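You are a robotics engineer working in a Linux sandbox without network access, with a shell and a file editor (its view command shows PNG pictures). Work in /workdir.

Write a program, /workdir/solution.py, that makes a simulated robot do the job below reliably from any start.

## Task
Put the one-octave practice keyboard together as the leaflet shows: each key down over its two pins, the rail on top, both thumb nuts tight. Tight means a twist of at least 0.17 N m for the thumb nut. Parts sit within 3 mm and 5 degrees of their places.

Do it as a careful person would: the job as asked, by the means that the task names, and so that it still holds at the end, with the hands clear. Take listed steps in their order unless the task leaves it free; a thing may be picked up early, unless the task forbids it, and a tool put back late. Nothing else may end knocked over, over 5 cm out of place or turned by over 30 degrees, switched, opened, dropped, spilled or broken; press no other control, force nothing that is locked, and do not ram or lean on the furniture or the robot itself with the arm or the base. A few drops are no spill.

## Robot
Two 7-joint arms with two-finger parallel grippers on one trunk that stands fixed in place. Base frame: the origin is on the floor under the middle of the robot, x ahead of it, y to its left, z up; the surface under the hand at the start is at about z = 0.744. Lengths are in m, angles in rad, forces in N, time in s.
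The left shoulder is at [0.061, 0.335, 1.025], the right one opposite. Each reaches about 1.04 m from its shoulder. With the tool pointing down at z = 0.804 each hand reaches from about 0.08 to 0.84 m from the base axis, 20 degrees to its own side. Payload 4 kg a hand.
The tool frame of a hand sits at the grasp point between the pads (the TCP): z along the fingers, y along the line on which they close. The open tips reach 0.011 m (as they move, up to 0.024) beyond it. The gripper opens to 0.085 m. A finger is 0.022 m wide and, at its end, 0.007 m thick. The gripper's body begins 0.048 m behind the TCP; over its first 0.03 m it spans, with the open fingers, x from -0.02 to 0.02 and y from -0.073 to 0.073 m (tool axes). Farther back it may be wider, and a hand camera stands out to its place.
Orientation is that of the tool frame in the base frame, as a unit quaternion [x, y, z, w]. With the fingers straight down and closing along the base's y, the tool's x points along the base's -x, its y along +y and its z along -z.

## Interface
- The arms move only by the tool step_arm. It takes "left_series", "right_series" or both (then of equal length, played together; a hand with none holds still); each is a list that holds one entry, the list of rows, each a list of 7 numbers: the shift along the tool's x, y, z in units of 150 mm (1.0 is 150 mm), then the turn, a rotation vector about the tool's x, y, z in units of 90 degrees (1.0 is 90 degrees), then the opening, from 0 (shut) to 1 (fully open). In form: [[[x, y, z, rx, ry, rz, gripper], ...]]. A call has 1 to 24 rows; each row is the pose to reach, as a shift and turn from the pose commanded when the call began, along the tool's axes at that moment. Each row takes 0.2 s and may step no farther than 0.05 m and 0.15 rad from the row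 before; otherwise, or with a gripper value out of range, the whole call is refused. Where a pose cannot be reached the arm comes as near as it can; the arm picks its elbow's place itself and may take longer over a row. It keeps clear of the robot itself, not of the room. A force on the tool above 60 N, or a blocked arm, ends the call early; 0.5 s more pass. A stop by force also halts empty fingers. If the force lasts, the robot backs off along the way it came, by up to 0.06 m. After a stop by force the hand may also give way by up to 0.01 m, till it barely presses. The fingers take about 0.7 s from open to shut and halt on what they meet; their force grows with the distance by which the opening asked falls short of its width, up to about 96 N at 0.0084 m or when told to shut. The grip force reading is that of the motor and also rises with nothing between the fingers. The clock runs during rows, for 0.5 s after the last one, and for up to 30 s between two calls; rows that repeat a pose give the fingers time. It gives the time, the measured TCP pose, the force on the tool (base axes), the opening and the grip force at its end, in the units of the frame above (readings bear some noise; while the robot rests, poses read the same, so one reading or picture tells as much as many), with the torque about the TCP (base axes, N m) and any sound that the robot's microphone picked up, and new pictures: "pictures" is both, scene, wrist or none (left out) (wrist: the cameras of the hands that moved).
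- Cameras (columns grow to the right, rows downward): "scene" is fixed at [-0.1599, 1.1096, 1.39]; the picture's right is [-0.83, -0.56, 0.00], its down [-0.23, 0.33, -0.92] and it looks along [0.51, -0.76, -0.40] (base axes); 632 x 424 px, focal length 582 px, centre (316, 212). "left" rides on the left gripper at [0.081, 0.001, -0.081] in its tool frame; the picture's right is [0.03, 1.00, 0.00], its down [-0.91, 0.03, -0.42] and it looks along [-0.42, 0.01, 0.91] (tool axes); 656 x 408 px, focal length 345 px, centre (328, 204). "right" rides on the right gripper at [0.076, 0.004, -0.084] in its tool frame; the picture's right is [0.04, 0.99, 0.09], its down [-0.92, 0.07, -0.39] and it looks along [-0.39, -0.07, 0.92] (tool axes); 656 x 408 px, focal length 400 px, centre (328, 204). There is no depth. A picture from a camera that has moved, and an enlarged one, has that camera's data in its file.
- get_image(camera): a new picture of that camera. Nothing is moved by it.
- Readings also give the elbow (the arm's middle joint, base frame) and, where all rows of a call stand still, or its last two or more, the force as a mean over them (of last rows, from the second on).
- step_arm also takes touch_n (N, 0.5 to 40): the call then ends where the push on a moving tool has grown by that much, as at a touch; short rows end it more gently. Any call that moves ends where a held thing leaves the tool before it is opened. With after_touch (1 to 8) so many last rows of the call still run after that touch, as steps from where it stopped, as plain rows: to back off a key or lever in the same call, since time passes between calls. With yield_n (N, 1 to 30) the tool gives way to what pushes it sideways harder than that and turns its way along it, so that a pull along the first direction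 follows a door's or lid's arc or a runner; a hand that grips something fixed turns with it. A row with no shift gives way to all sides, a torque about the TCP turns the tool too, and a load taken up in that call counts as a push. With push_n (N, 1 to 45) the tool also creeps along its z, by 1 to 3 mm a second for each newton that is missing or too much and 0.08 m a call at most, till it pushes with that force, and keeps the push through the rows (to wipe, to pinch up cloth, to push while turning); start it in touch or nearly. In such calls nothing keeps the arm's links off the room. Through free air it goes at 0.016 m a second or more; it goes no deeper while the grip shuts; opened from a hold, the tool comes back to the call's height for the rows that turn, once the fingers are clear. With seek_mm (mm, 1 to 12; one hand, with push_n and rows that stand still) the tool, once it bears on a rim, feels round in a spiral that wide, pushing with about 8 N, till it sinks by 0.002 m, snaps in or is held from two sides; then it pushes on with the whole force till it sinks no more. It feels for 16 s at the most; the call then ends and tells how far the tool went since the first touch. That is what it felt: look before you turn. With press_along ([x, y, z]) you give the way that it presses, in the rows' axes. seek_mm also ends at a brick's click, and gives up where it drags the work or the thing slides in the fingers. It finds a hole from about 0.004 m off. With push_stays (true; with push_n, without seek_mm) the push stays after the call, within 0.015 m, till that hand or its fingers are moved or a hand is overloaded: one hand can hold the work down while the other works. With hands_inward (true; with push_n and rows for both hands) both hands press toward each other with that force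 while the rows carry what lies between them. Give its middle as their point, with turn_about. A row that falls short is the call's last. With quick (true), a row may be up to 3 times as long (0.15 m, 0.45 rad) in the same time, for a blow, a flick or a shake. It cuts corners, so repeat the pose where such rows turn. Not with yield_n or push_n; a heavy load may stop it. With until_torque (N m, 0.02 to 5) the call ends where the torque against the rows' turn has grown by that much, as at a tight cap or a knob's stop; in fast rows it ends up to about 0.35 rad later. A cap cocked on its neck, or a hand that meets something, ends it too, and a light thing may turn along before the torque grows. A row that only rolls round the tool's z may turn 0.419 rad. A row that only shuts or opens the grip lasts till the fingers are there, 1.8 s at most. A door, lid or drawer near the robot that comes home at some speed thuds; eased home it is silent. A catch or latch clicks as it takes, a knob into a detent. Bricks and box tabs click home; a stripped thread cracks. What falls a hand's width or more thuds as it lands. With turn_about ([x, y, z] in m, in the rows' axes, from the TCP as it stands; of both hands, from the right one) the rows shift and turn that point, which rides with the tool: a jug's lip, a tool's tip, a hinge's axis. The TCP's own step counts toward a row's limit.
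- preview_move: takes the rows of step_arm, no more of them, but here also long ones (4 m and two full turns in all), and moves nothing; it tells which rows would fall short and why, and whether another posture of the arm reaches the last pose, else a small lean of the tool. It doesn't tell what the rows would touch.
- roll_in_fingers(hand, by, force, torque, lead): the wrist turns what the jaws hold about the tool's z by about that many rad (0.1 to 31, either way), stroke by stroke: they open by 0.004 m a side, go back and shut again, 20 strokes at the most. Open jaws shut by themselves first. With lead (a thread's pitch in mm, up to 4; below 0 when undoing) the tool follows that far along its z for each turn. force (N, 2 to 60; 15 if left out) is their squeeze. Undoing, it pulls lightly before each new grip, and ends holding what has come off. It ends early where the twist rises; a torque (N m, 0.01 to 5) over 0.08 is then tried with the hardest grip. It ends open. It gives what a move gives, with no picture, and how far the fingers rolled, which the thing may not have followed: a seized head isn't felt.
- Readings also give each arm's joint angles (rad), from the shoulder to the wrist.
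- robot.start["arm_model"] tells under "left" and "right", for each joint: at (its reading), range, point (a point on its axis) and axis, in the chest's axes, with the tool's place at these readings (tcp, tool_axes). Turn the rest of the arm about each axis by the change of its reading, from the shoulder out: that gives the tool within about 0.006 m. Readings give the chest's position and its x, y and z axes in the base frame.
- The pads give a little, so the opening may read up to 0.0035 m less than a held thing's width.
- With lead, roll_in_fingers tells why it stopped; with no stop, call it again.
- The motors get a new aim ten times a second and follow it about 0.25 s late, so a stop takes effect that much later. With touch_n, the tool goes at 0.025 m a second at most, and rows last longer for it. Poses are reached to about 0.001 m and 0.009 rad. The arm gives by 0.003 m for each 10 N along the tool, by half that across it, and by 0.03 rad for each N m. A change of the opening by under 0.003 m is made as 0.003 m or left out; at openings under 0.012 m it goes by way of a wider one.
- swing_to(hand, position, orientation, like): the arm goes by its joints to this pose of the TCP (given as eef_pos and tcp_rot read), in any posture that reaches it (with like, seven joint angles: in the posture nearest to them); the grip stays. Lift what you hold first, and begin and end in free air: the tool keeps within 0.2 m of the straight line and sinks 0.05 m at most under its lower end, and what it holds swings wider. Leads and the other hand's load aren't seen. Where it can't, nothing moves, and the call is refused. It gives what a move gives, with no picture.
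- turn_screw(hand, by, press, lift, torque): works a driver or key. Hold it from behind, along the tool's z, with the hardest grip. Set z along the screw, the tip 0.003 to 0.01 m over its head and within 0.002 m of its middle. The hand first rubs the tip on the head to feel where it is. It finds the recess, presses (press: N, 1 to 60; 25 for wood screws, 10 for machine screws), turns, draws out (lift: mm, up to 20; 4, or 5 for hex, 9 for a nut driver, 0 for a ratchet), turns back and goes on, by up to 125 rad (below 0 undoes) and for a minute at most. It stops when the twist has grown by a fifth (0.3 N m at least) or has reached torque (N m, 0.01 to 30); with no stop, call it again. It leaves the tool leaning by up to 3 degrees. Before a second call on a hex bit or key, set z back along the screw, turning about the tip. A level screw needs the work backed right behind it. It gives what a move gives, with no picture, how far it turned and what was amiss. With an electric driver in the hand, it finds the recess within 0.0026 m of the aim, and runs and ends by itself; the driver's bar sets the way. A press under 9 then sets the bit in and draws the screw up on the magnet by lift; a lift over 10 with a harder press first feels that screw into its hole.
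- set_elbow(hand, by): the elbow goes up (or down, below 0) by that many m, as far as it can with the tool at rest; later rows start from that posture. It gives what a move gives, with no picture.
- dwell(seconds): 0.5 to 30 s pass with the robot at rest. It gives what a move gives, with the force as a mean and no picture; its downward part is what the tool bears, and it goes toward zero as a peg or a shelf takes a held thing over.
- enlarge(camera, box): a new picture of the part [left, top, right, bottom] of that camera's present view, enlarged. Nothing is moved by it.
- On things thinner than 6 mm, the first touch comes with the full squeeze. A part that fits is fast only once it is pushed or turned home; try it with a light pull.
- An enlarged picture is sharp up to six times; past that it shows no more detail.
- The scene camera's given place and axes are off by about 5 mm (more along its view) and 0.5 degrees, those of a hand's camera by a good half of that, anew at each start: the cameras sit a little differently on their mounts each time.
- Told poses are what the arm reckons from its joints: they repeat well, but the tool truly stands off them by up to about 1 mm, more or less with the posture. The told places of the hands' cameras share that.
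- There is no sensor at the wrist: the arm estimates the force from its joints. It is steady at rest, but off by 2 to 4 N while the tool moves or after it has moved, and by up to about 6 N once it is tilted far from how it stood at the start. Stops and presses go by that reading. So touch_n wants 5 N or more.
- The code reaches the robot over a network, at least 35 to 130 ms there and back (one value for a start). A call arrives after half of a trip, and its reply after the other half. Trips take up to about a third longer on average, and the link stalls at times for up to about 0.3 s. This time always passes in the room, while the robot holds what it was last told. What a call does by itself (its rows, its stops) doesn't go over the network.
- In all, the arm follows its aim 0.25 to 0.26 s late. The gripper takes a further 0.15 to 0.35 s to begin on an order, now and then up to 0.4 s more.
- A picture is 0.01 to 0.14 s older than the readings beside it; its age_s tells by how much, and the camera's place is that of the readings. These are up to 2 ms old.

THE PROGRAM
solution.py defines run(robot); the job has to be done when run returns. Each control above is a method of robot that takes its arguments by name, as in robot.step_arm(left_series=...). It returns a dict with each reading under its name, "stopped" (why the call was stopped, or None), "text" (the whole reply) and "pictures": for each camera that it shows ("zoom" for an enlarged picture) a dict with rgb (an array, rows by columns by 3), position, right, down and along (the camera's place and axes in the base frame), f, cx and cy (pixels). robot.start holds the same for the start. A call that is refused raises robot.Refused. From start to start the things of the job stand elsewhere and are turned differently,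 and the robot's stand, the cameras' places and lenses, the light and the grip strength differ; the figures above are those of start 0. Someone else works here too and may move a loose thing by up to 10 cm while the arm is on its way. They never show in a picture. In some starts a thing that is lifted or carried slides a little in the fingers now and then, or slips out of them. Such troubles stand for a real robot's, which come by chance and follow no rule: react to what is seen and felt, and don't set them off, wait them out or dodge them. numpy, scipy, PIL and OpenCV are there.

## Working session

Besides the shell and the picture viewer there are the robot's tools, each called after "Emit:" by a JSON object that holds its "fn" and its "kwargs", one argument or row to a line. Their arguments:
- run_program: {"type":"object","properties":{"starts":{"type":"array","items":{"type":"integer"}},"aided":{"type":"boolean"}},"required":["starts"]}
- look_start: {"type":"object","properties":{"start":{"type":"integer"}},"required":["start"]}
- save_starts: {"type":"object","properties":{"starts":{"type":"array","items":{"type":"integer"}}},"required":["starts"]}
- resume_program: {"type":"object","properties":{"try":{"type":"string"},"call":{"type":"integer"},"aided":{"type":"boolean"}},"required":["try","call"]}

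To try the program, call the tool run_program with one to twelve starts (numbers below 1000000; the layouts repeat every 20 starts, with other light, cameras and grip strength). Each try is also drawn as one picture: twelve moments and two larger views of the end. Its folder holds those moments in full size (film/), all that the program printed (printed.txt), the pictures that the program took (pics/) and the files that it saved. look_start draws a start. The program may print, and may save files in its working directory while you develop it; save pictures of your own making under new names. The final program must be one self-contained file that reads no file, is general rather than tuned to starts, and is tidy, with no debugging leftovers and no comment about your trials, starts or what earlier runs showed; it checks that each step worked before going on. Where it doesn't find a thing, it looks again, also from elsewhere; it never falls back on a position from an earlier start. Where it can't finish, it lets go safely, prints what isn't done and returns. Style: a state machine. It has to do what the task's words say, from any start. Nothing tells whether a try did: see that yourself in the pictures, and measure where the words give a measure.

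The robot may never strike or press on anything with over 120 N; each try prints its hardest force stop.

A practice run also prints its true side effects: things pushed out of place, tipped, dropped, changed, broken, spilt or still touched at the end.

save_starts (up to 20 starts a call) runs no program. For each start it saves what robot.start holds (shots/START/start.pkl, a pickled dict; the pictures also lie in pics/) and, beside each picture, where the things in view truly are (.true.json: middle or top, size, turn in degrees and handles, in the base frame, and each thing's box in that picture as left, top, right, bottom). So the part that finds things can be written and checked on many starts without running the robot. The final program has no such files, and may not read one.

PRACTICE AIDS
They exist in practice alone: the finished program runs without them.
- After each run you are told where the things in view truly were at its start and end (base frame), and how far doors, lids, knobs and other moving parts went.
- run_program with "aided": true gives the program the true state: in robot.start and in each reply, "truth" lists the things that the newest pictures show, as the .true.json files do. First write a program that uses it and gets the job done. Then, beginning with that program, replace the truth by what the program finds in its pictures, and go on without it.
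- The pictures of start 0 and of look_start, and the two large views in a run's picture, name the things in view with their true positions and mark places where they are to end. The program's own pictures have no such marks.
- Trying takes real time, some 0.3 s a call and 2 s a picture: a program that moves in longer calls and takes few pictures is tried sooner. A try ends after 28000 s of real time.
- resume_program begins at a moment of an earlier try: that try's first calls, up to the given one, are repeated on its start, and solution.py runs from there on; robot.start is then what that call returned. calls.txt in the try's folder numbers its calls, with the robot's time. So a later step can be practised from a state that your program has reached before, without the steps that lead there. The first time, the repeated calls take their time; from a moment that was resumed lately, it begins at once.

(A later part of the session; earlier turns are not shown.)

```bash
cd /workdir && cat src/50_job.py
```

```text
# ----------------------------------------------------------------------------------------- the job

Step = namedtuple("Step", "title name seats guide_top")
State = Enum("State", "CALIBRATE SURVEY CHOOSE TAKE HAND_OVER SET_DOWN SEAT CHECK PRESS TIGHTEN INSPECT RECOVER END")
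ROUGH_TABLE = 0.744
CARRY_HEIGHT = 0.092
NUT_TORQUE = 0.4
NUT_PITCH = 1.0
SETBACKS_PER_STEP = 8
BEYOND_DOUBT = 0.77


def leaflet(scale):
    """The steps in the leaflet's order. A step's seats are equal poses of its part on the frame."""
    def seats(x, y, z, yaws=(0,)):
        return [Pose(turn(Z * yaw), mm(x, y, z) * scale) for yaw in yaws]

    steps = []
    for note, seat in WHITE_SEATS.items():
        steps.append(Step(f"key {note}", note, seats(0, PIN_Y[seat], BED), PIN_TOP))
        if note not in "CF":
            steps.append(Step(f"black key left of {note}", "black", seats(0, PIN_Y[seat - 1], BED), PIN_TOP))
    steps.append(Step("rail", "rail", seats(STUD_X, 0, CHEEK_TOP, (-np.pi / 2, np.pi / 2)), STUD_TOP))
    for side, y in (("right", -STUD_Y), ("left", STUD_Y)):
        steps.append(Step(f"{side} thumb nut", "nut", seats(STUD_X, y, THREAD_TOP, np.arange(12) * np.pi / 6), STUD_TOP))
    return steps


def misfit(part, seat):
    """How far the part's ends are off a seat (in the base frame): along it, across it and upward."""
    ends = np.outer(part.shape.boxes[0, :, 0] * part.scale, X)
    offsets = (seat.inv() @ part.pose)(ends) - ends
    if part.name == "nut":
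        offsets[:, :2] = offsets.mean(0)[:2]
    return np.abs(offsets).max(0)


class Assembly:
    """The state machine. Each state is a method that does one thing and returns the next state."""

    def __init__(self, robot):
        self.robot = robot
        self.hands = [Hand(robot, "left"), Hand(robot, "right")]
        self.frame = self.level = None
        self.steps = leaflet(1.0)
        self.done, self.setbacks = 0, 0
        self.loose, self.released = [], False
        self.plan = self.next_plan = self.hold = self.rest = self.last_seen = None

    def run(self):
        state = State.CALIBRATE
        while state is not State.END:
            state = self.advance(state)
        if self.done < len(self.steps):
            print("Not done:", ", ".join(step.title for step in self.steps[self.done:]))

    def advance(self, state):
        try:
            return getattr(self, state.name.lower())()
        except (Setback, self.robot.Refused) as setback:
            print(f"{self.step.title}, {state.name}: {setback}")
            if isinstance(setback, Slip):
                self.last_seen = self.plan.hand.pose.p
            self.setbacks += 1
            return State.RECOVER if self.setbacks <= SETBACKS_PER_STEP + 2 else State.END

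    @property
    def step(self):
        return self.steps[min(self.done, len(self.steps) - 1)]

    def other(self, hand):
        return self.hands[hand is self.hands[0]]

    # Moving about and looking

    def raised(self, tool, load):
        """The pose lifted so far that the fingers and the load (points in the tool frame) pass over everything."""
        lowest = tool(np.r_[load, [[0, 0, 0.032]]])[:, 2].min()
        return tool.shifted(Z * max(0, self.frame.pose.p[2] + CARRY_HEIGHT - lowest))

    def travel(self, hand, goal, load=np.zeros((0, 3))):
        """Goes up and over to the goal, or to above it if it is low. The way keeps in front of the leaflet."""
        start, end = self.raised(hand.aim, load), self.raised(goal, load)
        sweeps = len(load) > 0 and start.R[:, 0] @ end.R[:, 0] < 0.7
        detour = []
        for pose in (start, end):
            x, _, z = self.frame.pose.inv()(pose.p)
            too_far = x + 0.04 if sweeps else x - 0.05
            if too_far > 0.02 and z < 0.27:
                detour.append(pose.shifted(-self.frame.pose.R[:, 0] * too_far))
        hand.go(start, stride=0.015)
        hand.go(*detour, end)

    def park(self, hand):
        if np.linalg.norm(hand.pose.p - hand.home.p) > 0.02:
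            self.travel(hand, hand.home)
        if hand.wound_up:
            hand.unwind()

    def make_way_for(self, hand):
        self.park(self.other(hand))
        if hand.wound_up:
            self.park(hand)

    def look(self, hand, target, distance=0.37, yaw=0.0, pitch=-0.3):
        """A view of the target, with the camera at that yaw from the frame's; none if it is out of reach."""
        pose = hand.viewpoint(target, distance, heading(self.frame.pose.R[:, 0]) + yaw, pitch)
        if pose is None:
            return []
        self.make_way_for(hand)
        self.travel(hand, hand.aim)
        hand.opening = WIDEST
        self.travel(hand, pose)
        return [hand.snap()]

    def track_frame(self, views, others=()):
        """Measures the frame's place anew, and tells whether the views show it."""
        for spread in (0, 3, 15, 15, 40, 40, 40, 60, 60, 60):
            frame = self.frame
            if spread:
                frame, _ = search(frame, views, (spread, spread, 0, 0, 0, 4 * spread), others, rounds=10)
            guess = Pose(turn(Z * heading(frame.pose.R[:, 0])), [*frame.pose.p[:2], self.level])
            frame = fit(frame, views, (2, 1.5, 1, 0.7, 0.5), (3, 3, 1, 1.5, 1.5, 20), others, guess)
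            if support(frame, views, others) > 0.6:
                self.frame = frame
                return True
        return False

    def in_seat(self, part, step):
        limits = mm(2.5, 2.5, 7.5) if step.name == "nut" else mm(2.5, 1.7, 1.7)
        return any((misfit(part, self.frame.pose @ seat) < limits).all() for seat in step.seats)

    def missing(self, certainty=0.0):
        known = Counter(part.name for part in self.loose if part.certainty >= certainty)
        return Counter(step.name for step in self.steps[self.done:]) - known

    def scan(self, place):
        """Looks at a place from three sides and renews what is known to lie there; gives doubtful sightings."""
        x, y, _ = self.frame.pose.inv()(place) / MM
        hand = self.hands[int(place[1] < 0.03)]
        x, y = RANDOM.normal((x, y), 15 * (self.setbacks > 1))
        views = sum((self.look(hand, self.frame.point(x + dx, y + dy * hand.side, 25))
                     for dx, dy in ((-45, -88), (70, 0), (-45, 88))), [])
        if not views:
            return []
        if abs(y) < 250:
            self.track_frame(views, self.loose)
            part, _ = self.measure_seated(self.step, views, self.frame)
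            if self.released and self.in_seat(part, self.step) and quality(part, views, [self.frame]) > 0.6:
                self.loose.append(part)
                return []
        faint, hints = [], []
        for part in [part for part in self.loose if in_sight(part, views, self.frame)]:
            refitted = fit(part, views, (1, 1, 1), (1, 1, 1, 10, 10, 10), [self.frame])
            value = quality(refitted, views, [self.frame])
            if value < sure_from(part) or part.certainty < BEYOND_DOUBT:
                self.loose.remove(part)
                if value > sure_from(part) - 0.1:
                    faint.append(part)
        for names in (list(STICKER_HUE), ["black"], ["rail"], ["nut"]):
            wanted = sum(self.missing(BEYOND_DOUBT)[name] for name in names)
            if wanted:
                sure, doubtful = find_parts("D" if "D" in names else names[0], self.frame, views, self.loose, wanted + 1)
                self.loose += sure
                hints += doubtful[:1]
        self.loose += [part for part in faint if not any(part.overlaps(thing, 0.15) for thing in self.loose)]
        return hints

    # States

    def calibrate(self):
        """Finds the frame, and views it from all round with each hand to calibrate the cameras."""
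        for hand in self.hands:
            hand.camera.error = Pose()
            hand.go(Pose(hand.aim.R, [*hand.aim.p[:2], hand.home.p[2]]), hand.home)
        hand = self.hands[0]
        for x, y in ((0.5, 0.07), (0.62, 0.1), (0.4, 0.1), (0.5, 0.28), (0.45, -0.12)):
            hand.go(hand.viewpoint(np.array([x, y, ROUGH_TABLE + 0.025]), 0.42, 0))
            view = hand.snap()
            self.frame = find_frame(view, ROUGH_TABLE)
            if support(self.frame, [view]) > 0.6:
                break
        else:
            raise Setback("the frame is not in sight")
        views, sightings = [view], [self.frame]
        for hand in self.hands:
            middle = self.frame.point(-20, 0, 25)
            away = heading(middle - hand.shoulder) - heading(self.frame.pose.R[:, 0])
            for distance, yaw, pitch in ((0.32, -2 * hand.side, 0.35), (0.27, 0, -0.2), (0.32, 2 * hand.side, 0.35)):
                for view in self.look(hand, middle, distance, away + yaw, pitch):
                    seen = max((sight_frame(self.frame, view) for _ in range(2)), key=lambda seen: support(seen, [view]))
                    if support(seen, [view]) > 0.55:
                        views.append(view)
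                        sightings.append(seen)
        self.frame = calibrate(views, sightings)
        if len(views) < 6 or min(support(self.frame, [view]) for view in views) < 0.5:
            raise Setback("the views of the frame do not agree")
        self.level, self.steps = self.frame.pose.p[2], leaflet(self.frame.scale)
        return State.SURVEY

    def survey(self):
        """Looks round, first where the part was last, then ever farther off, until all parts are known."""
        places = [self.frame.point(x, y, 0) for x, y in (
            (-20, 200), (-20, 430), (-20, -200), (-20, -430), (-20, 0), (220, -400), (220, 400),
            (0, -640), (0, 640), (-170, -300), (-170, 300), (-170, 0), (130, 0), (240, -620), (240, 620))]
        if self.last_seen is not None:
            places = sorted(places + [self.last_seen], key=lambda place: np.linalg.norm(place - self.last_seen))
        hints, followed = [], 0
        for count in itertools.count():
            hints = [part for part in hints if self.missing()[part.name]]
            if not self.missing() or not places:
                break
            if hints and followed < 4 and (count >= 4 or self.last_seen is not None):
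                places.insert(0, hints.pop(0).skin.mean(0))
                followed += 1
            hints += self.scan(places.pop(0))
        self.last_seen = None
        return State.CHOOSE

    def choose(self):
        """Decides which part to take for this step, with which hand and how."""
        step, variety = self.step, 0.5 * max(0, self.setbacks - 1)
        parts = [part for part in self.loose if part.name == step.name]
        if not parts:
            self.setbacks += 3
            raise Setback("the part is not to be found")
        for part in parts:
            if self.in_seat(part, step):
                self.loose.remove(part)
                return self.seated()
        on_frame = [part for part in parts if box_distance(
            self.frame.pose.inv()(part.skin) * [1, 1, 0], self.frame.shape.boxes[:1]).min() <= 0]
        choices = [(part, [thing for thing in self.loose if thing is not part]) for part in on_frame or parts]
        plans = [plan_direct(part, step.seats, self.hands, self.frame, others, variety) for part, others in choices]
        self.next_plan = self.rest = None
        if any(plans):
            self.plan = min(filter(None, plans), key=lambda plan: plan.cost - 40 * plan.part.pose.p[2] - plan.part.certainty)
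            return State.TAKE
        for part, others in choices:
            grips = nut_grips(part, np.arange(-20, 21) * 0.15) if part.name == "nut" else bar_grips(part, range(4), -0.062)
            for plan in itertools.islice(ways_to_take(part, grips, self.hands, [self.frame] + others, variety), 150):
                if part.name == "nut":
                    self.rest = plan_tip_over(plan, self.frame, others)
                else:
                    self.next_plan = plan_hand_over(plan, self.other(plan.hand), step.seats, self.frame)
                if self.rest or self.next_plan:
                    self.plan = plan
                    return State.TAKE
        self.loose.remove(parts[0])
        self.last_seen = parts[0].pose.p
        raise Setback("there is no way to grip the part")

    def close_in(self, plan, others):
        """From a little way off, looks whether the part is where expected, then moves in and grips it."""
        hand, part = plan.hand, plan.part
        view = hand.snap()
        tilt = 1 if part.name == "nut" else 20
        near, _ = search(part, [view], (1.5, 1.5, 1, 0, 0, 5), others, rounds=3)
        part = max((fit(start, [view], (2, 2, 1.5, 1, 1, 0.7), (2, 2, 1, tilt, tilt, 20), others, part.pose)
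                    for start in (part, near)), key=lambda part: support(part, [view], others))
        if support(part, [view], others) < 0.6 or colour_match(part, [view], others) < 0.55:
            raise Setback("the part is no longer where it was")
        tool = part.pose @ plan.taking
        hand.feel(tool @ Pose(p=-Z * 0.022))
        if hand.feel(tool) > 0.0035:
            raise Setback("the fingers met something on their way to the part")
        if not hand.squeeze(plan.grip.width):
            hand.set_fingers(plan.opening)
            raise Setback("the fingers did not close on the part")
        self.plan, self.hold = plan, plan.grip.tool

    def take(self):
        plan, hand = self.plan, self.plan.hand
        self.make_way_for(hand)
        self.loose.remove(plan.part)
        self.last_seen = plan.part.pose.p
        hover = plan.part.pose @ plan.taking @ Pose(p=-Z * 0.04)
        hand.opening = plan.opening
        self.travel(hand, hover)
        hand.feel(hover)
        self.close_in(plan, [self.frame] + self.loose)
        self.travel(hand, hand.aim, self.load())
        return State.HAND_OVER if self.next_plan else State.SET_DOWN if self.rest else State.SEAT

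    def load(self):
        return self.plan.part.at(self.hold.inv()).skin

    def hand_over(self):
        """Passes the part to the other hand, which takes it by its top."""
        giving, taking = self.plan, self.next_plan
        self.travel(giving.hand, taking.part.pose @ giving.grip.tool, self.load())
        self.measure_grip(giving.hand.snap())
        taking = taking._replace(part=taking.part.at(giving.hand.pose @ self.hold.inv()))
        hover = taking.part.pose @ taking.taking @ Pose(p=-Z * 0.04)
        taking.hand.opening = taking.opening
        self.travel(taking.hand, hover @ Pose(p=-Z * 0.12))
        try:
            taking.hand.go(hover, stride=0.015)
            self.close_in(taking, [])
        except Setback:
            taking.hand.move(hover @ Pose(p=-Z * 0.12), stride=0.015)
            raise
        self.next_plan = None
        giving.hand.set_fingers(giving.grip.width + 0.016)
        giving.hand.go(giving.hand.aim @ Pose(p=-Z * 0.14), stride=0.015)
        self.park(giving.hand)
        return State.SEAT

    def set_down(self):
        """Lowers the part until it touches and lets go: at its place of rest or, as a last resort, where it is."""
        hand, grip = self.plan.hand, self.plan.grip
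        if self.setbacks <= SETBACKS_PER_STEP + 1:
            self.travel(hand, self.rest @ self.hold, self.load())
        hand.feel(hand.aim.shifted(Z * (self.level - 0.003 - hand.aim(self.load())[:, 2].min())), force=6)
        hand.set_fingers(grip.width + 0.008)
        self.last_seen = hand.pose.p
        hand.go(hand.aim @ Pose(p=-Z * 0.03), stride=0.01)
        return State.RECOVER

    def measure_grip(self, view):
        """Measures how the part lies in the fingers, where it may have slid, and gives it."""
        expected, as_gripped = self.plan.part.at(view.tool @ self.hold.inv()), view.tool @ self.plan.grip.tool.inv()
        jaws = np.abs(self.hold.R[:, 1])
        leeway = (0.4, 0.4, 0.4, 15, 15, 15) if expected.name == "nut" else (2, 2, 2, 20, 20, 20)
        fits = []
        for slide in (0, 2, 5, 5, 10, 10):
            part = expected
            if slide:
                part, _ = search(part, [view], np.r_[slide * (1.05 - jaws), slide * 25 * (jaws + 0.05)], rounds=7)
            part = fit(part, [view], (1.5, 1.5, 1, 1, 0.7, 0.5), leeway, guess=as_gripped)
            fits.append((support(part, [view]) - 0.02 * (slide > 0), part))
            value, part = max(fits, key=lambda entry: entry[0])
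            if value > 0.78 and slide:
                break
        if value < 0.55:
            raise Setback("the part does not show in the fingers")
        self.hold = part.pose.inv() @ view.tool
        return part

    def seated_tool(self):
        return self.frame.pose @ self.plan.seat @ self.hold

    def seat(self):
        """Lines the part up above its pins or studs, lowers it over them and lets go."""
        hand, step = self.plan.hand, self.step
        rise = step.guide_top * MM * self.frame.scale - self.plan.seat.p[2]
        self.travel(hand, self.seated_tool(), self.load())
        for attempt in range(10):
            view = hand.snap()
            part = self.measure_grip(view)
            if not self.track_frame([view], [part]):
                raise Setback("the frame is not where it was")
            above = self.seated_tool().shifted(Z * (rise + 0.005))
            if np.linalg.norm(above.p - hand.aim.p) > 0.002:
                hand.go(Pose(above.R, [*above.p[:2], max(above.p[2], hand.aim.p[2])]))
                if hand.feel(above) > 0.003:
                    raise Setback("something is in the way above the frame")
                continue
            hand.go(above)
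            if self.lower(rise):
                hand.set_fingers(self.plan.grip.width + 0.005)
                self.last_seen, self.released = hand.pose.p, True
                hand.go(hand.aim.shifted(Z * 0.06), stride=0.012)
                return State.CHECK
            hand.go(Pose(hand.aim.R, [*hand.aim.p[:2], above.p[2]]), stride=0.01)
        raise Setback("the part does not go down")

    def lower(self, rise):
        """Lowers the part as far as the fingers can go, and tells whether it went there."""
        hand, tool = self.plan.hand, self.seated_tool()
        up = release_height(tool, self.plan.grip.width, self.frame)
        if up is None:
            raise Setback("the fingers have no room at the seat")
        if self.step.name == "nut":
            if hand.feel(tool.shifted(Z * up), force=6) > 0.003:
                hand.play([hand.aim] * 3, push_n=8, seek_mm=2.5, press_along=(-Z @ hand.aim.R).tolist())
            return hand.pose.p[2] - tool.p[2] < up + 0.0035
        if hand.feel(tool.shifted(Z * max(up, rise - 0.012)), force=7) > 0.003:
            return False
        self.measure_grip(hand.snap())
        if np.linalg.norm(self.seated_tool().minus(tool) * [1, 1, 1, 0.05, 0.05, 0.05]) > 0.003:
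            return False
        return hand.feel(tool.shifted(Z * up), force=9) < 0.005

    def measure_seated(self, step, views, frame):
        """The part of that step as the views show it on its pins or studs, and the fit's support."""
        part = Part(step.name, frame.pose @ step.seats[0], frame.scale)
        lifted, _ = search(part, views, (0.5, 0.3, 6, 0, 0 if step.name == "nut" else 30, 0), [frame], rounds=5)
        fits = [fit(start, views, (1.5, 1, 1, 0.7), (1, 0.7, 3, 10, 10, 5), [frame]) for start in (part, lifted)]
        return max(((part, support(part, views, [frame]) - 0.03 * k) for k, part in enumerate(fits)), key=lambda e: e[1])

    def check(self):
        """Looks whether the part sits in its place."""
        view = self.plan.hand.snap()
        self.track_frame([view], [Part(self.step.name, self.frame.pose @ self.plan.seat, self.frame.scale)])
        part, value = self.measure_seated(self.step, [view], self.frame)
        if value > 0.55 and self.in_seat(part, self.step):
            return self.seated()
        if value > 0.55 and self.setbacks < 2 and self.step.name != "nut":
            self.setbacks += 1
            return State.PRESS
        raise Setback("the part does not show in its place")

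    def press(self):
        """Presses a part that has stuck on its pins down with the shut fingers."""
        hand = self.plan.hand
        hand.set_fingers(0)
        hand.feel(self.seated_tool().shifted(Z * 0.005))
        hand.go(hand.aim.shifted(Z * 0.06), stride=0.012)
        hand.set_fingers(0.02)
        return State.CHECK

    def seated(self):
        return State.TIGHTEN if self.step.name == "nut" else self.step_done(self.step.seats[0])

    def step_done(self, seat):
        shape = self.frame.shape.joined(SHAPES[self.step.name], Pose(seat.R, seat.p / self.frame.scale))
        self.frame = Part("frame", self.frame.pose, self.frame.scale, shape)
        self.done, self.setbacks, self.last_seen, self.released = self.done + 1, 0, None, False
        return State.INSPECT if self.done == len(self.steps) else State.CHOOSE

    def tighten(self):
        """Takes the nut on its stud from straight above and turns it until the twist holds."""
        frame, stud = self.frame, self.step.seats[0]
        hand = min(self.hands, key=lambda hand: np.linalg.norm(frame.pose(stud.p) - hand.shoulder))
        width = 2 * NUT_RADIUS * MM * frame.scale
        grip = Pose(facing_down(0), Z * ((COLLAR + 2) * MM * frame.scale + fingertip(width)))
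        home = Pose(p=[*stud.p[:2], (CHEEK_TOP + RAIL_TOP) * MM * frame.scale])
        self.make_way_for(hand)
        self.last_seen = frame.pose(stud.p)
        hand.opening = width + 0.011
        self.travel(hand, frame.pose @ stud @ grip)
        view = hand.snap()
        self.track_frame([view], [Part("nut", frame.pose @ stud, frame.scale)])
        nut, _ = self.measure_seated(self.step, [view], self.frame)
        height = np.clip(nut.pose.p[2] - self.frame.pose.p[2], home.p[2], stud.p[2])
        tool = self.frame.pose @ Pose(p=[*stud.p[:2], height]) @ grip
        hand.go(tool.shifted(Z * 0.02))
        if hand.feel(tool) > 0.003:
            raise Setback("the fingers met something on their way to the nut")
        for _ in range(8):
            hand.read(self.robot.roll_in_fingers(hand=hand.name, by=14, force=20, torque=NUT_TORQUE, lead=NUT_PITCH))
            still_up = hand.pose.p[2] - (self.frame.pose @ home @ grip).p[2]
            twisted = "rose to the torque" in (hand.reply["stopped"] or "")
            if still_up < -0.004 or hand.gap < width or twisted and hand.reply["fingers rolled"] < 0.12:
                break
        hand.set_fingers(width + 0.011)
        hand.go(hand.aim.shifted(Z * 0.04), stride=0.012)
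        view = hand.snap()
        self.track_frame([view], [Part("nut", self.frame.pose @ home, frame.scale)])
        nut, value = self.measure_seated(self.step._replace(seats=[home]), [view], self.frame)
        if not twisted or value < 0.5 or misfit(nut, self.frame.pose @ home).max() > 0.002:
            raise Setback("the nut is not tight on the rail")
        return self.step_done(home)

    def inspect(self):
        for hand in self.hands:
            self.park(hand)
        return State.END

    def recover(self):
        """After a setback: sets down what is held, draws the hands back and starts the step afresh."""
        if self.level is None:
            return State.CALIBRATE if self.setbacks < 4 else State.END
        for hand in self.hands:
            if not hand.gripping and hand.pose.p[2] < self.level + 0.1:
                hand.move(hand.aim @ Pose(p=-Z * 0.03), stride=0.01)
        if self.plan and self.plan.hand.gripping:
            self.park(self.other(self.plan.hand))
            self.rest = free_place(self.plan.part, self.plan.hand, self.hold, self.frame, self.loose)
            return State.SET_DOWN
        return State.SURVEY if self.setbacks <= SETBACKS_PER_STEP else State.INSPECT
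```

```bash
cd /workdir && cat dev/debug.py dev/final.py dev/build.sh dev/lg.sh dev/show.py dev/crop.py dev/lib.py
```

```text
import pickle,time,os,traceback,warnings
warnings.filterwarnings('ignore','Gimbal')
np.set_printoptions(precision=2,suppress=True,linewidth=200)
RESUME=None
HOOK=None
SETB=[0];MAXSETB=5
LOG=[];TXT=[];NOW=[0,0]
def note(*a): TXT.append('%4d %6.1f '%tuple(NOW)+' '.join(str(x) for x in a))
def mark(*P): LOG[-1]['parts']+=[(p.name,p.pose.R,p.pose.p,p.scale) for p in P]
def desc(p): return '%s(%.0f %.0f %.0f h%.0f t%.0f q%.2f)'%(p.name,*(p.pose.p*1000),np.degrees(heading(p.pose.R[:,0])),np.degrees(np.arccos(np.clip(p.pose.R[2,2],-1,1))),p.certainty)
class Spy:
    def __init__(s,r): s.r=r;s.start=r.start;s.Refused=r.Refused
    def __getattr__(s,n):
        def f(**k):
            r=getattr(s.r,n)(**k);NOW[0]+=1;NOW[1]=r.get('time_s',NOW[1])
            ex=[l for l in r['text'].split('\n') if not l.startswith(('left','right','chest','time','stop','truth','pic','the pic'))]
            if r['stopped'] or n!='step_arm' or (ex and not r['pictures']): note('   ',n,(r['stopped'] or '')[:110],ex,[r.get(h+'_eef_pos') for h in('left','right') if h+'_series' in k or k.get('hand')==h])
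            return r
        return f
def wrapm(cls,name,after):
    old=getattr(cls,name)
    def f(s,*a,**k):
        b=dict(s.__dict__);r=old(s,*a,**k);after(s,r,b,*a,**k);return r
    setattr(cls,name,f)
STATE=['']
def _snap(s,v,b):
    p=s.reply['pictures'][s.name];LOG.append(dict(tag=STATE[0],hand=s.name,pic=p,gap=s.gap,parts=[],truth=s.reply.get('truth')));v.n=len(LOG)-1
wrapm(Hand,'snap',_snap)
wrapm(Hand,'play',lambda s,r,b,P,**k: r or s.reply['stopped'] or note('    SHORT',s.name,P[-1].p,s.pose.minus(P[-1])*1000,s.reply[s.name+'_joint angles']))
wrapm(Hand,'squeeze',lambda s,r,b,w: note('    squeeze pic',len(LOG)-1,'%.1f'%(w*1000),s.gap,s.reply[s.name+'_finger_force'],s.reply[s.name+'_contact_force']))
wrapm(Assembly,'measure_grip',lambda s,r,b,v: (mark(r),note('    grip pic',v.n,s.hold.minus(s.plan.grip.tool)*1000,'%.2f'%support(r,[v]))))
wrapm(Assembly,'track_frame',lambda s,r,b,V,o=(): (mark(s.frame),note('    frame pic',V[-1].n,r,s.frame.pose.minus(b['frame'].pose)*1000,'%.2f'%support(s.frame,V,o))))
wrapm(Assembly,'measure_seated',lambda s,r,b,st,V,f: (mark(r[0]),note('    seated pic',V[-1].n,st.name,misfit(r[0],f.pose@st.seats[0])*1000,(f.pose@st.seats[0]).inv()(r[0].pose.p)*1000,'%.2f col %.2f'%(r[1],_cm(r[0],V,[f])))))
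wrapm(Assembly,'scan',lambda s,r,b,p,*a: (mark(*s.loose),note('    scan pic',len(LOG)-1,p,'new',*[desc(q) for q in s.loose if q not in b['loose']],'gone',*[desc(q) for q in b['loose'] if q not in s.loose],'hints',*[desc(q) for q in r])))
wrapm(Assembly,'lower',lambda s,r,b,*a: note('    lower',r,s.plan.hand.pose.minus(s.seated_tool())*1000,s.plan.hand.reply[s.plan.hand.name+'_contact_force']))
_cm=colour_match
def colour_match(part,views,others,required=()):
    r=_cm(part,views,others,required)
    if not required: mark(part);note('    close pic',views[0].n,desc(part),'sup %.2f col %.2f'%(support(part,views,others),r))
    return r
def _plan(p): return '%s %s cost %.2f x %.0f rot %s slant %.2f open %.1f'%(desc(p.part),p.hand.name,p.cost,p.grip.middle[0]*1000,Rotation.from_matrix(p.grip.tool.R@np.diag([1,-1,-1])).as_euler('XZY').round(2),np.linalg.norm(p.taking.minus(p.grip.tool)[3:]),p.opening*1000)
wrapm(Assembly,'choose',lambda s,r,b: r is State.TAKE and note('    plan',_plan(s.plan),'THEN '+_plan(s.next_plan) if s.next_plan else '','TIP' if s.rest else ''))
def P2(p): return None if p is None else (p.R,p.p)
def freeze(a,state):
    pl=lambda p: p and (p.cost,(p.part.name,P2(p.part.pose)),a.hands.index(p.hand),(P2(p.grip.tool),p.grip.middle,p.grip.width),P2(p.taking),p.opening,P2(p.seat))
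    return dict(state=state.name,frame=a.frame and (P2(a.frame.pose),a.frame.scale),level=a.level,done=a.done,setbacks=a.setbacks,loose=[(p.name,P2(p.pose)) for p in a.loose],plan=pl(a.plan),next_plan=pl(a.next_plan),rest=P2(a.rest),hold=P2(a.hold),last_seen=a.last_seen,hands=[(P2(h.camera.mount),P2(h.camera.error),h.opening,h.gripping) for h in a.hands])
def thaw(a,d):
    Q=lambda p: p and Pose(*p);k=d['frame'][1];a.frame=Part('frame',Q(d['frame'][0]),k);a.steps=leaflet(k)
    for i in range(d['done']): a.step_done(a.step.seats[0].shifted(Z*(-.005 if a.step.name=='nut' else 0)))
    a.level,a.setbacks,a.last_seen,a.rest=d['level'],d['setbacks'],d['last_seen'],Q(d['rest']);a.loose=[Part(n,Q(p),k) for n,p in d['loose']]
    def pl(p):
        if not p:return None
        part=Part(p[1][0],Q(p[1][1]),k);part=([q for q in a.loose if np.allclose(q.pose.p,part.pose.p)]+[part])[0]
        return Plan(p[0],part,a.hands[p[2]],Grip(Q(p[3][0]),*p[3][1:]),Q(p[4]),p[5],Q(p[6]))
    a.plan,a.next_plan=pl(d['plan']),pl(d['next_plan']);a.hold=Q(d.get('hold')) or a.plan and a.plan.grip.tool
    for p in a.loose:p.certainty=.85
    for h,(m,e,o,g) in zip(a.hands,d['hands']): h.camera.mount,h.camera.error,h.opening,h.gripping=Q(m),Q(e),o,g
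    return State[d['state']]
def run(robot):
    snaps={}
    if RESUME:
        old=pickle.load(open('/workdir/runs/%s/out.pkl'%RESUME[0],'rb'));robot.start['pictures']=old['pictures'];NOW[0]=RESUME[1]
    a=Assembly(Spy(robot));state=thaw(a,old['snaps'][RESUME[1]]) if RESUME else State.CALIBRATE
    t0=time.time();c0=time.process_time()
    try:
        while state is not State.END:
            if HOOK: state=HOOK(a,state)
            if state is State.END: break
            STATE[0]=state.name+' '+a.step.title;note(STATE[0],*[h.joints[[0,1,2,6]] for h in a.hands] if state.name in('SEAT','CHOOSE','HAND_OVER','SET_DOWN') else '');snaps.setdefault(NOW[0],freeze(a,state));n=a.setbacks
            state=a.advance(state)
            if a.setbacks>n: note('SETBACK');SETB[0]+=1
            if SETB[0]>MAXSETB: print('DEV ABORT');break
        print('DONE',a.done,'pics',len(LOG),'real %.0f cpu %.0f'%(time.time()-t0,time.process_time()-c0))
    finally:
        open('log.txt','w').write('\n'.join(TXT)+'\n')
        for e in LOG: e['pic']=dict(e['pic'],rgb=cv2.imencode('.png',e['pic']['rgb'])[1])
        pickle.dump(dict(log=LOG,snaps=snaps,start={k:v for k,v in robot.start.items() if k!='pictures'},pictures=robot.start['pictures'],cams={h.name:[P2(h.camera.mount),P2(h.camera.error)] for h in a.hands}),open('out.pkl','wb'))
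def run(robot):
    Assembly(robot).run()
#!/bin/sh
cd /workdir; cat src/*.py $@ > solution.py; python -m py_compile solution.py; wc -l solution.py
#!/bin/sh
# lg.sh RUN from to : compact log between call numbers
awk -v a=${2:-0} -v b=${3:-99999} '$1>=a && $1<=b' /workdir/runs/$1/log.txt | sed -e 's/the force on the tool changed by as much as was asked.*l[i]* \[\]/TOUCH/; s/the twist at the wrist rose to the torque asked for/TQ/; s/  */ /g' | cut -c1-${4:-330}
exec(open('/workdir/dev/lib.py').read())
V=runlog(sys.argv[1])
if len(sys.argv)==2: print([(i,v.tag) for i,v in enumerate(V)])
else:
    I=[int(a) for a in sys.argv[4:]];k=float(sys.argv[3])
    mont([draw(V[i],V[i].parts,k) for i in I],'/workdir/pics/a.png',int(sys.argv[2]),labels=['%d %s'%(i,V[i].tag) for i in I])
exec(open('/workdir/dev/lib.py').read())
# crop.py cols scale halfsize RUN:idx ...   crops round the last marked non-frame part (o suffix = overlay)
cols,k,h=int(sys.argv[1]),float(sys.argv[2]),int(sys.argv[3]);C={};ims=[];L=[]
for a in sys.argv[4:]:
    r,i=a.split(':');o=i.endswith('o');i=int(i.rstrip('o'))
    if r not in C:C[r]=runlog(r)
    v=C[r][i];P=[p for p in v.parts if p.name!='frame']
    u=v.project(P[-1].pose.p if P else v.tool(Z*.03))[0];u=np.clip(u,h,[656-h,408-h]).astype(int)
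    ims.append(draw(v,v.parts if o else [],k,box=[u[0]-h,u[1]-h,u[0]+h,u[1]+h]));L.append(a+' '+v.tag)
mont(ims,'/workdir/pics/a.png',cols,labels=L)
import glob,sys,os,pickle,time
os.environ.setdefault('OPENBLAS_NUM_THREADS','1')
sys.path.insert(0,'/workdir/dev')
for _f in sorted(glob.glob('/workdir/src/*.py')): exec(compile(open(_f).read(),_f,'exec'))
from data import *
from mont import mont
np.set_printoptions(precision=2,suppress=True,linewidth=170)
def setup(s):
    d=load(s);st=d['start'];cams={}
    for n in('left','right'):
        cams[n]=Camera(Pose(Rotation.from_quat(st[n+'_tcp_rot']).as_matrix(),st[n+'_eef_pos']).inv()@told_pose(st['pictures'][n]))
    V=[]
    for v in d['views']:
        w=View(v['pic'],cams[v['hand']],v['gap']);w.tag=v['tag'];w.hand=v['hand'];w.rgb=v['pic']['rgb'];V.append(w)
    T=[]
    for t in d['truth']:
        if not any(u['name']==t['name'] and np.linalg.norm(np.subtract(u['centre'],t['centre']))<.006 for u in T):T.append(t)
    return V,cams,T
def true_frame(T):
    t=[t for t in T if t['name']=='keyboard frame'][0];R=turn(Z*np.radians(t['yaw']+90));k=t['size'][1]/.280
    return Part('frame',Pose(R,np.array([*t['centre'][:2],t['foot_top_z'][0]])+R@mm(20.7,0,0)*k),k)
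def draw(view,parts,k=2,mask=False,box=None):
    im=cv2.resize(view.rgb,None,fx=k,fy=k,interpolation=cv2.INTER_CUBIC)
    if mask:
        c,_=cv2.findContours(cv2.resize(view.free,None,fx=k,fy=k),cv2.RETR_LIST,cv2.CHAIN_APPROX_SIMPLE);cv2.drawContours(im,c,-1,(255,0,0),1)
    for i,p in enumerate(parts):
        col=[(0,255,0),(255,0,255),(0,255,255),(255,0,0)][i%4]
        for u in view.project(visible_edges(p,view,parts)[0])[0]: cv2.circle(im,tuple(int(x) for x in ((u+.5)*k-.5)*16),int(8+4*k),col,-1,cv2.LINE_AA,4)
        u=view.project(p.pose.p)[0]*k
        if abs(u).max()<5000:cv2.putText(im,p.name,(int(u[0])+12,int(u[1])),0,.45,col,1)
    if box is not None: im=np.ascontiguousarray(im[int(box[1]*k):int(box[3]*k),int(box[0]*k):int(box[2]*k)])
    return im
def calibrated(s):
    V,cams,T=setup(s);c=pickle.load(open('/workdir/dev/cal.pkl','rb'))[s]
    for n in cams: cams[n].error=Pose(*c[1][n])
    for v in V: v.place()
    return V,cams,T,Part('frame',Pose(*c[0][:2]),c[0][2])
def true_part(t,k,name=None):
    off={'white key':17,'black key':-5.5,'key rail':0,'thumb nut':0}[t['name']]
    nm={'white key':'D','black key':'black','key rail':'rail','thumb nut':'nut'}[t['name']]
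    R=turn(Z*np.radians(t['yaw']+(0 if nm=='rail' else 90)))
    return Part(name or nm,Pose(R,np.array(t['centre'])-Z*t['size'][2]/2+R@mm(off,0,0)*k),k)
def runlog(path):
    d=pickle.load(open('/workdir/runs/'+path+'/out.pkl','rb'));cams={}
    for n,(m,e) in d['cams'].items(): cams[n]=Camera(Pose(*m));cams[n].error=Pose(*e)
    V=[]
    for e in d['log']:
        if e['pic']['rgb'].ndim<3: e['pic']['rgb']=cv2.imdecode(e['pic']['rgb'],1)
        v=View(e['pic'],cams[e['hand']],e['gap']);v.tag=e['tag'];v.hand=e['hand'];v.rgb=e['pic']['rgb'];v.truth=e.get('truth')
        v.parts=[Part(n,Pose(R,p),k) for n,R,p,k in e['parts']];V.append(v)
    return V
```

```bash
cd /workdir && cat runs/020_start42/printed.txt; grep -n "SETBACK" runs/020_start42/log.txt; ls runs/020_start42; grep "frame pic" runs/020_start42/log.txt | awk '{print}' | cut -c1-120 | head -70
```

```text
key F, TAKE: the part slipped out of the fingers
key A, SEAT: the part does not show in the fingers
key A, SET_DOWN: the part slipped out of the fingers
key A, HAND_OVER: the fingers did not close on the part
DONE 15 pics 114 real 2105 cpu 98
92: 168  352.2 SETBACK
156: 270  586.0 SETBACK
162: 274  600.6 SETBACK
175: 303  675.6 SETBACK
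calls.txt
film
film.png
log.txt
out.pkl
pics
printed.txt
solution.py
  30   80.0     frame pic 9 True [ 0.06 -0.52  0.17  0.86 -0.34 -0.99] 0.86
  43  116.9     frame pic 15 True [-0.99  0.92  0.18 -2.75  0.41  0.52] 0.84
  57  160.5     frame pic 17 True [ 0.7  -0.71 -0.37  2.82 -1.38 -0.65] 0.90
  60  163.9     frame pic 18 True [ 0.07  0.03  0.83 -0.34  0.32  1.46] 0.90
  67  172.1     frame pic 20 True [-0.16 -0.13 -0.51  0.3  -0.4  -0.51] 0.91
  80  199.2     frame pic 22 True [ 0.2   0.36 -0.04  0.33 -0.27  0.22] 0.90
  83  202.7     frame pic 23 True [-0.19 -0.15  0.04 -1.41  0.65  0.1 ] 0.90
  90  211.8     frame pic 25 True [ 0.01  0.12 -0.36  1.53 -0.21  0.99] 0.90
 103  235.1     frame pic 27 True [ 0.05 -0.11  0.54  0.64 -0.33 -1.03] 0.84
 106  238.8     frame pic 28 True [-0.2  -0.16  0.04 -0.74  0.49  0.35] 0.86
 113  247.5     frame pic 30 True [ 0.05  0.14 -0.41  0.43 -0.77  0.17] 0.82
 124  271.8     frame pic 32 True [ 0.17  0.42  0.02 -1.34  1.4  -1.88] 0.89
 127  275.4     frame pic 33 True [-0.23 -0.32 -0.06 -0.32  0.2   1.75] 0.92
 134  285.9     frame pic 35 True [ 0.03  0.09 -0.1   0.51 -0.12 -0.82] 0.90
 149  319.4     frame pic 37 True [ 0.15 -0.12  0.2   0.77 -1.05  0.29] 0.87
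 152  322.8     frame pic 38 True [ 0.06 -0.23 -0.   -0.99  0.25 -0.07] 0.85
 159  331.4     frame pic 40 True [-0.14  0.08  0.1   0.9  -0.01  0.34] 0.83
 174  360.6     frame pic 44 True [ 0.27 -0.13 -0.15  0.7   1.06 -0.54] 0.83
 200  451.3     frame pic 48 True [-0.46  0.32  0.18 -1.94 -0.48  0.96] 0.85
 203  454.7     frame pic 49 True [-0.23  0.14 -0.27  0.13  0.24  0.4 ] 0.84
 210  463.1     frame pic 51 True [ 0.06 -0.13  0.22 -0.19 -0.5  -0.66] 0.91
 221  487.4     frame pic 53 True [-0.46  0.47 -0.15 -0.44  0.52 -1.22] 0.85
 224  491.8     frame pic 54 True [ 0.02  0.13  0.19 -0.25  0.07 -1.16] 0.85
 231  501.5     frame pic 56 True [ 0.05 -0.03  0.09  0.63  0.29  0.13] 0.85
 246  532.2     frame pic 58 True [ 0.41 -0.31 -0.28 -0.07 -0.54  2.08] 0.89
 249  535.9     frame pic 59 True [ 0.05 -0.22  0.14  0.41  0.07 -0.03] 0.86
 256  544.5     frame pic 61 True [ 0.1   0.07  0.19 -0.52 -0.29  0.52] 0.91
 321  722.7     frame pic 72 True [ -16.34   15.92   -0.26    1.04    0.53 -135.84] 0.82
 352  820.9     frame pic 76 True [-0.67  0.22  0.24 -1.66 -0.79  0.99] 0.86
 355  824.4     frame pic 77 True [-0.12  0.24 -0.03  0.54  0.34 -0.63] 0.91
 362  833.5     frame pic 79 True [ 0.1  -0.04  0.18 -0.44 -0.11 -0.28] 0.89
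 373  852.7     frame pic 81 True [ 0.    0.02 -0.22  0.06  0.4  -0.06] 0.87
 376  856.3     frame pic 82 True [-0.2  -0.04  0.12  0.36 -0.07 -0.12] 0.87
 383  864.9     frame pic 84 True [-0.11 -0.    0.01 -0.29  0.04  1.08] 0.81
 394  888.2     frame pic 86 True [-0.07  0.31  0.19 -0.3  -0.18 -0.78] 0.86
 397  891.6     frame pic 87 True [-0.22  0.31  0.03  0.21 -0.04  0.13] 0.87
 404  900.3     frame pic 89 True [-0.26 -0.02 -0.35 -0.52 -0.26 -2.56] 0.89
 426  950.7     frame pic 93 True [ 0.2  -0.05  0.01  0.17 -0.16 -1.29] 0.90
 429  954.1     frame pic 94 True [-0.12 -0.1   0.12 -0.05  0.52  2.14] 0.87
 436  962.8     frame pic 96 True [ 0.35  0.17 -0.31  0.41 -0.09 -1.03] 0.88
 448  988.0     frame pic 98 True [ 0.4  -0.14 -0.21  0.24  0.59  0.59] 0.68
 451  991.1     frame pic 99 True [ 0.26 -0.12 -0.51  0.13 -0.58 -0.62] 0.74
 458 1001.0     frame pic 101 True [-0.12  0.07  0.73  0.77  0.57 -0.44] 0.74
 473 1026.1     frame pic 103 True [-0.18 -0.06  0.63 -0.38 -1.33  5.33] 0.87
 476 1029.3     frame pic 104 True [-0.12  0.14 -0.01  0.07  0.23 -0.13] 0.87
 481 1035.9     frame pic 105 True [ 0.35 -0.09 -0.25 -0.58 -0.13 -0.  ] 0.89
 483 1037.8     frame pic 106 True [-0.27 -0.17  0.14  0.24 -0.2  -0.6 ] 0.89
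 492 1225.6     frame pic 107 True [ 0.23 -0.07  0.    0.08  0.16  0.14] 0.89
 503 1246.5     frame pic 109 True [ 0.15 -0.48 -0.88  1.92  0.69 -1.38] 0.75
 506 1249.7     frame pic 110 True [-0.14 -0.24  0.22  0.68 -0.91 -0.44] 0.83
 512 1261.3     frame pic 111 True [-0.29 -0.22 -0.83 -0.54  0.93  0.91] 0.84
 515 1271.7     frame pic 112 True [-0.06  0.17  1.16 -1.5   0.04 -2.84] 0.81
 524 1449.1     frame pic 113 True [ 0.25 -0.27 -0.25  0.09  0.95  2.55] 0.85
```

```bash
cd /workdir && dev/lg.sh 020_start42 159 200; echo ......; dev/lg.sh 020_start42 256 352
```

```text
 159 331.4 frame pic 40 True [-0.14 0.08 0.1 0.9 -0.01 0.34] 0.83
 159 331.4 seated pic 40 black [0.15 0.38 0.32] [0.15 0.03 0.26] 0.81 col 1.00
 159 331.4 CHOOSE key F [-0.64 0.37 -0.18 0.46] [ 0.59 0.97 -0.16 -0.69]
 159 331.4 plan F(485 233 762 h-2 t0 q0.87) left cost 0.00 x 35 rot [0. 0. 0.] slant 0.00 open 23.1 
 159 331.4 TAKE key F
 160 337.6 SHORT right [ 0.46 -0.55 1.08] [ 3.2 -1. -1.5 4. 0. 6. ] [-0.555, 0.358, -0.056, 1.314, 0.016, 1.475, 0.508]
 164 345.6 close pic 41 F(484 233 762 h-2 t0 q0.00) sup 0.93 col 1.00
 167 350.5 squeeze pic 41 12.1 0.012 27.8 [1.5, 1.0, 0.9]
 168 352.2 step_arm stopped in row 6 (left hand): the held thing left the tool; the commanded pose is now the measured one [] [[0.5196, 0.2318, 0.8711]]
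 168 352.2 SETBACK
 168 352.2 RECOVER key F
 168 352.2 SURVEY key F
 174 360.6 frame pic 44 True [ 0.27 -0.13 -0.15 0.7 1.06 -0.54] 0.83
 174 360.6 seated pic 44 F [0.05 0.88 0.51] [0.05 0.86 0.38] 0.45 col 0.22
 174 360.6 scan pic 44 [0.52 0.23 0.87] new gone hints F(509 -92 808 h8 t178 q0.37)
 174 360.6 CHOOSE key F [-0.09 0.05 -0.17 -0.13] [-0.55 0.35 -0.05 0.5 ]
 174 360.6 plan F(487 198 779 h0 t179 q0.92) left cost 0.00 x -62 rot [3.14 0. 0. ] slant 0.00 open 23.1 THEN F(426 8 896 h180 t90 q0.00) right cost 0.00 x 35 rot [0. 0. 0.] slant 0.00 open 28.1 
 174 360.6 TAKE key F
 177 389.7 close pic 45 F(487 198 779 h0 t180 q0.00) sup 0.90 col 1.00
 180 394.8 squeeze pic 45 12.1 0.012 28.4 [-0.1, 1.3, 0.7]
 182 397.4 HAND_OVER key F [ 0.15 0.42 -0.25 -0.49] [-0.55 0.35 -0.05 0.5 ]
 185 408.4 grip pic 46 [-0.19 0.34 -0.18 -1.87 6.16 0.98] 0.85
 189 420.8 close pic 47 F(427 5 895 h-180 t90 q0.00) sup 0.83 col 1.00
 192 425.8 squeeze pic 47 12.1 0.012 27.7 [0.1, 2.4, -0.9]
 196 440.1 SEAT key F [ 0.14 0.49 1.09 -2.24] [-0.02 1.12 0.01 -1.42]
 200 451.3 grip pic 48 [ 0.28 0.02 0.92 -0.3 0.24 -3.63] 0.90
 200 451.3 frame pic 48 True [-0.46 0.32 0.18 -1.94 -0.48 0.96] 0.85
......
 256 544.5 frame pic 61 True [ 0.1 0.07 0.19 -0.52 -0.29 0.52] 0.91
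 256 544.5 seated pic 61 black [0.21 0.56 0.24] [-0.21 0.19 0.19] 0.72 col 1.00
 256 544.5 CHOOSE key A [ 0.24 0.78 1.67 -1.91] [ 0.45 0.93 -0.34 -0.71]
 256 544.5 plan A(483 407 761 h1 t0 q0.89) left cost 0.00 x 35 rot [0. 0. 0.] slant 0.00 open 23.1 
 256 544.5 TAKE key A
 260 555.0 close pic 62 A(482 407 762 h1 t0 q0.00) sup 0.92 col 1.00
 263 559.8 squeeze pic 62 12.1 0.012 31.7 [-0.6, 1.7, 1.3]
 265 562.3 SEAT key A [ 0.6 1.1 1.57 -2.04] [-0.72 0.37 -0.3 0.43]
 266 566.2 SHORT left [ 0.58 -0.02 0.87] [-4.46 23.43 -1.45 -1.68 -3.45 -3.59] [1.068, 1.389, 1.81, 1.15, 1.642, -1.859, -3.06]
 267 567.0 SHORT left [ 0.58 -0.02 0.87] [ -5.16 21.13 -1.15 6.21 2.69 -13.58] [1.066, 1.388, 1.808, 1.134, 1.648, -1.862, -3.063]
 268 584.5 swing_to [] [[0.5782, -0.0167, 0.8706]]
 270 586.0 SETBACK
 270 586.0 RECOVER key A
 270 586.0 SET_DOWN key A [0.8 0.92 0.5 2.76] [-0.72 0.37 -0.3 0.43]
 271 589.0 SHORT left [0.52 0.41 0.87] [ 20.55 -139.81 0.44 6. -4.24 12.29] [0.211, 0.588, 0.122, 1.651, 3.065, -0.904, 3.056]
 272 589.7 SHORT left [0.52 0.41 0.87] [ 19.55 -136.81 0.94 7.98 -2.23 22.29] [0.209, 0.585, 0.126, 1.656, 3.063, -0.901, 3.054]
 273 595.2 swing_to stopped (left hand): the held thing left the tool; the commanded pose is now the measured one [] [[0.5163, 0.3083, 0.8509]]
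 274 600.6 SETBACK
 274 600.6 RECOVER key A
 274 600.6 SURVEY key A
 282 612.7 scan pic 66 [0.52 0.36 0.86] new gone hints
 282 612.7 CHOOSE key A [ 0.83 0.65 1.94 -1.9 ] [-0.72 0.37 -0.3 0.43]
 282 612.7 plan A(501 293 780 h61 t175 q0.63) left cost 0.15 x -62 rot [3.14 0. 0. ] slant 0.00 open 23.1 THEN A(426 8 896 h180 t90 q0.00) right cost 0.00 x 35 rot [0. 0. 0.] slant 0.00 open 28.1 
 282 612.7 TAKE key A
 286 637.7 close pic 67 A(502 292 781 h60 t174 q0.00) sup 0.88 col 1.00
 289 642.7 squeeze pic 67 12.1 0.012 28.5 [-0.6, 1.2, 0.5]
 291 645.3 HAND_OVER key A [0.75 0.56 0.68 2.15] [-0.72 0.37 -0.3 0.43]
 294 653.6 grip pic 68 [-0.44 0.04 1.57 -2.36 -7.48 3.74] 0.82
 298 665.8 close pic 69 A(426 11 896 h179 t90 q0.00) sup 0.68 col 1.00
 301 670.9 squeeze pic 69 12.1 0.0036 0.0 [0.3, -0.6, 1.0]
 303 675.6 SETBACK
 303 675.6 RECOVER key A
 305 684.9 SET_DOWN key A [0.14 1.13 0.22 1.41] [-0.7 0.36 -0.26 0.44]
 308 701.8 step_arm stopped in row 20 (left hand): TOUCH [[0.471, 0.2384, 0.792]]
 310 705.0 RECOVER key A
 311 706.2 SURVEY key A
 321 722.7 frame pic 72 True [ -16.34 15.92 -0.26 1.04 0.53 -135.84] 0.82
 321 722.7 seated pic 72 A [ 0.41 0.68 21.81] [ 0.38 0.36 -19.27] 0.38 col 0.24
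 321 722.7 scan pic 72 [0.47 0.24 0.79] new gone hints
 321 722.7 CHOOSE key A [1.86 0.29 2.23 0.5 ] [-0.7 0.36 -0.26 0.44]
 321 722.7 plan A(501 294 789 h61 t171 q0.88) left cost 0.17 x -67 rot [3.14 0. 0. ] slant 0.00 open 23.1 THEN A(424 8 896 h180 t90 q0.00) right cost 0.00 x 35 rot [0. 0. 0.] slant 0.00 open 28.1 
 321 722.7 TAKE key A
 324 743.5 set_elbow [] [[0.3802, 0.5117, 1.0803]]
 325 750.8 swing_to [] [[0.3803, 0.5118, 1.08]]
 329 758.2 close pic 73 A(501 293 789 h60 t171 q0.00) sup 0.91 col 1.00
 332 763.6 squeeze pic 73 12.1 0.012 28.4 [-0.6, 1.5, 0.2]
 334 766.4 HAND_OVER key A [ 0.44 0.48 0.14 -1.43] [-0.7 0.36 -0.26 0.44]
 337 778.2 grip pic 74 [0.1 0.46 0.26 0.15 7.71 0.35] 0.80
 341 790.6 close pic 75 A(424 8 897 h180 t90 q0.00) sup 0.82 col 1.00
 344 795.6 squeeze pic 75 12.1 0.012 30.8 [-0.2, 1.3, -1.0]
 348 809.9 SEAT key A [ 0.14 0.48 1.09 -2.24] [-0.14 1.13 -0.16 -1.4 ]
 352 820.9 grip pic 76 [-0.06 -0.04 0.7 0.17 3.55 -3.4 ] 0.90
 352 820.9 frame pic 76 True [-0.67 0.22 0.24 -1.66 -0.79 0.99] 0.86
```

```bash
cd /workdir && python dev/show.py 020_start42 3 1 62 63 64 65 66 67 68 69 70 71 72 73
```

```text
(no output)
```

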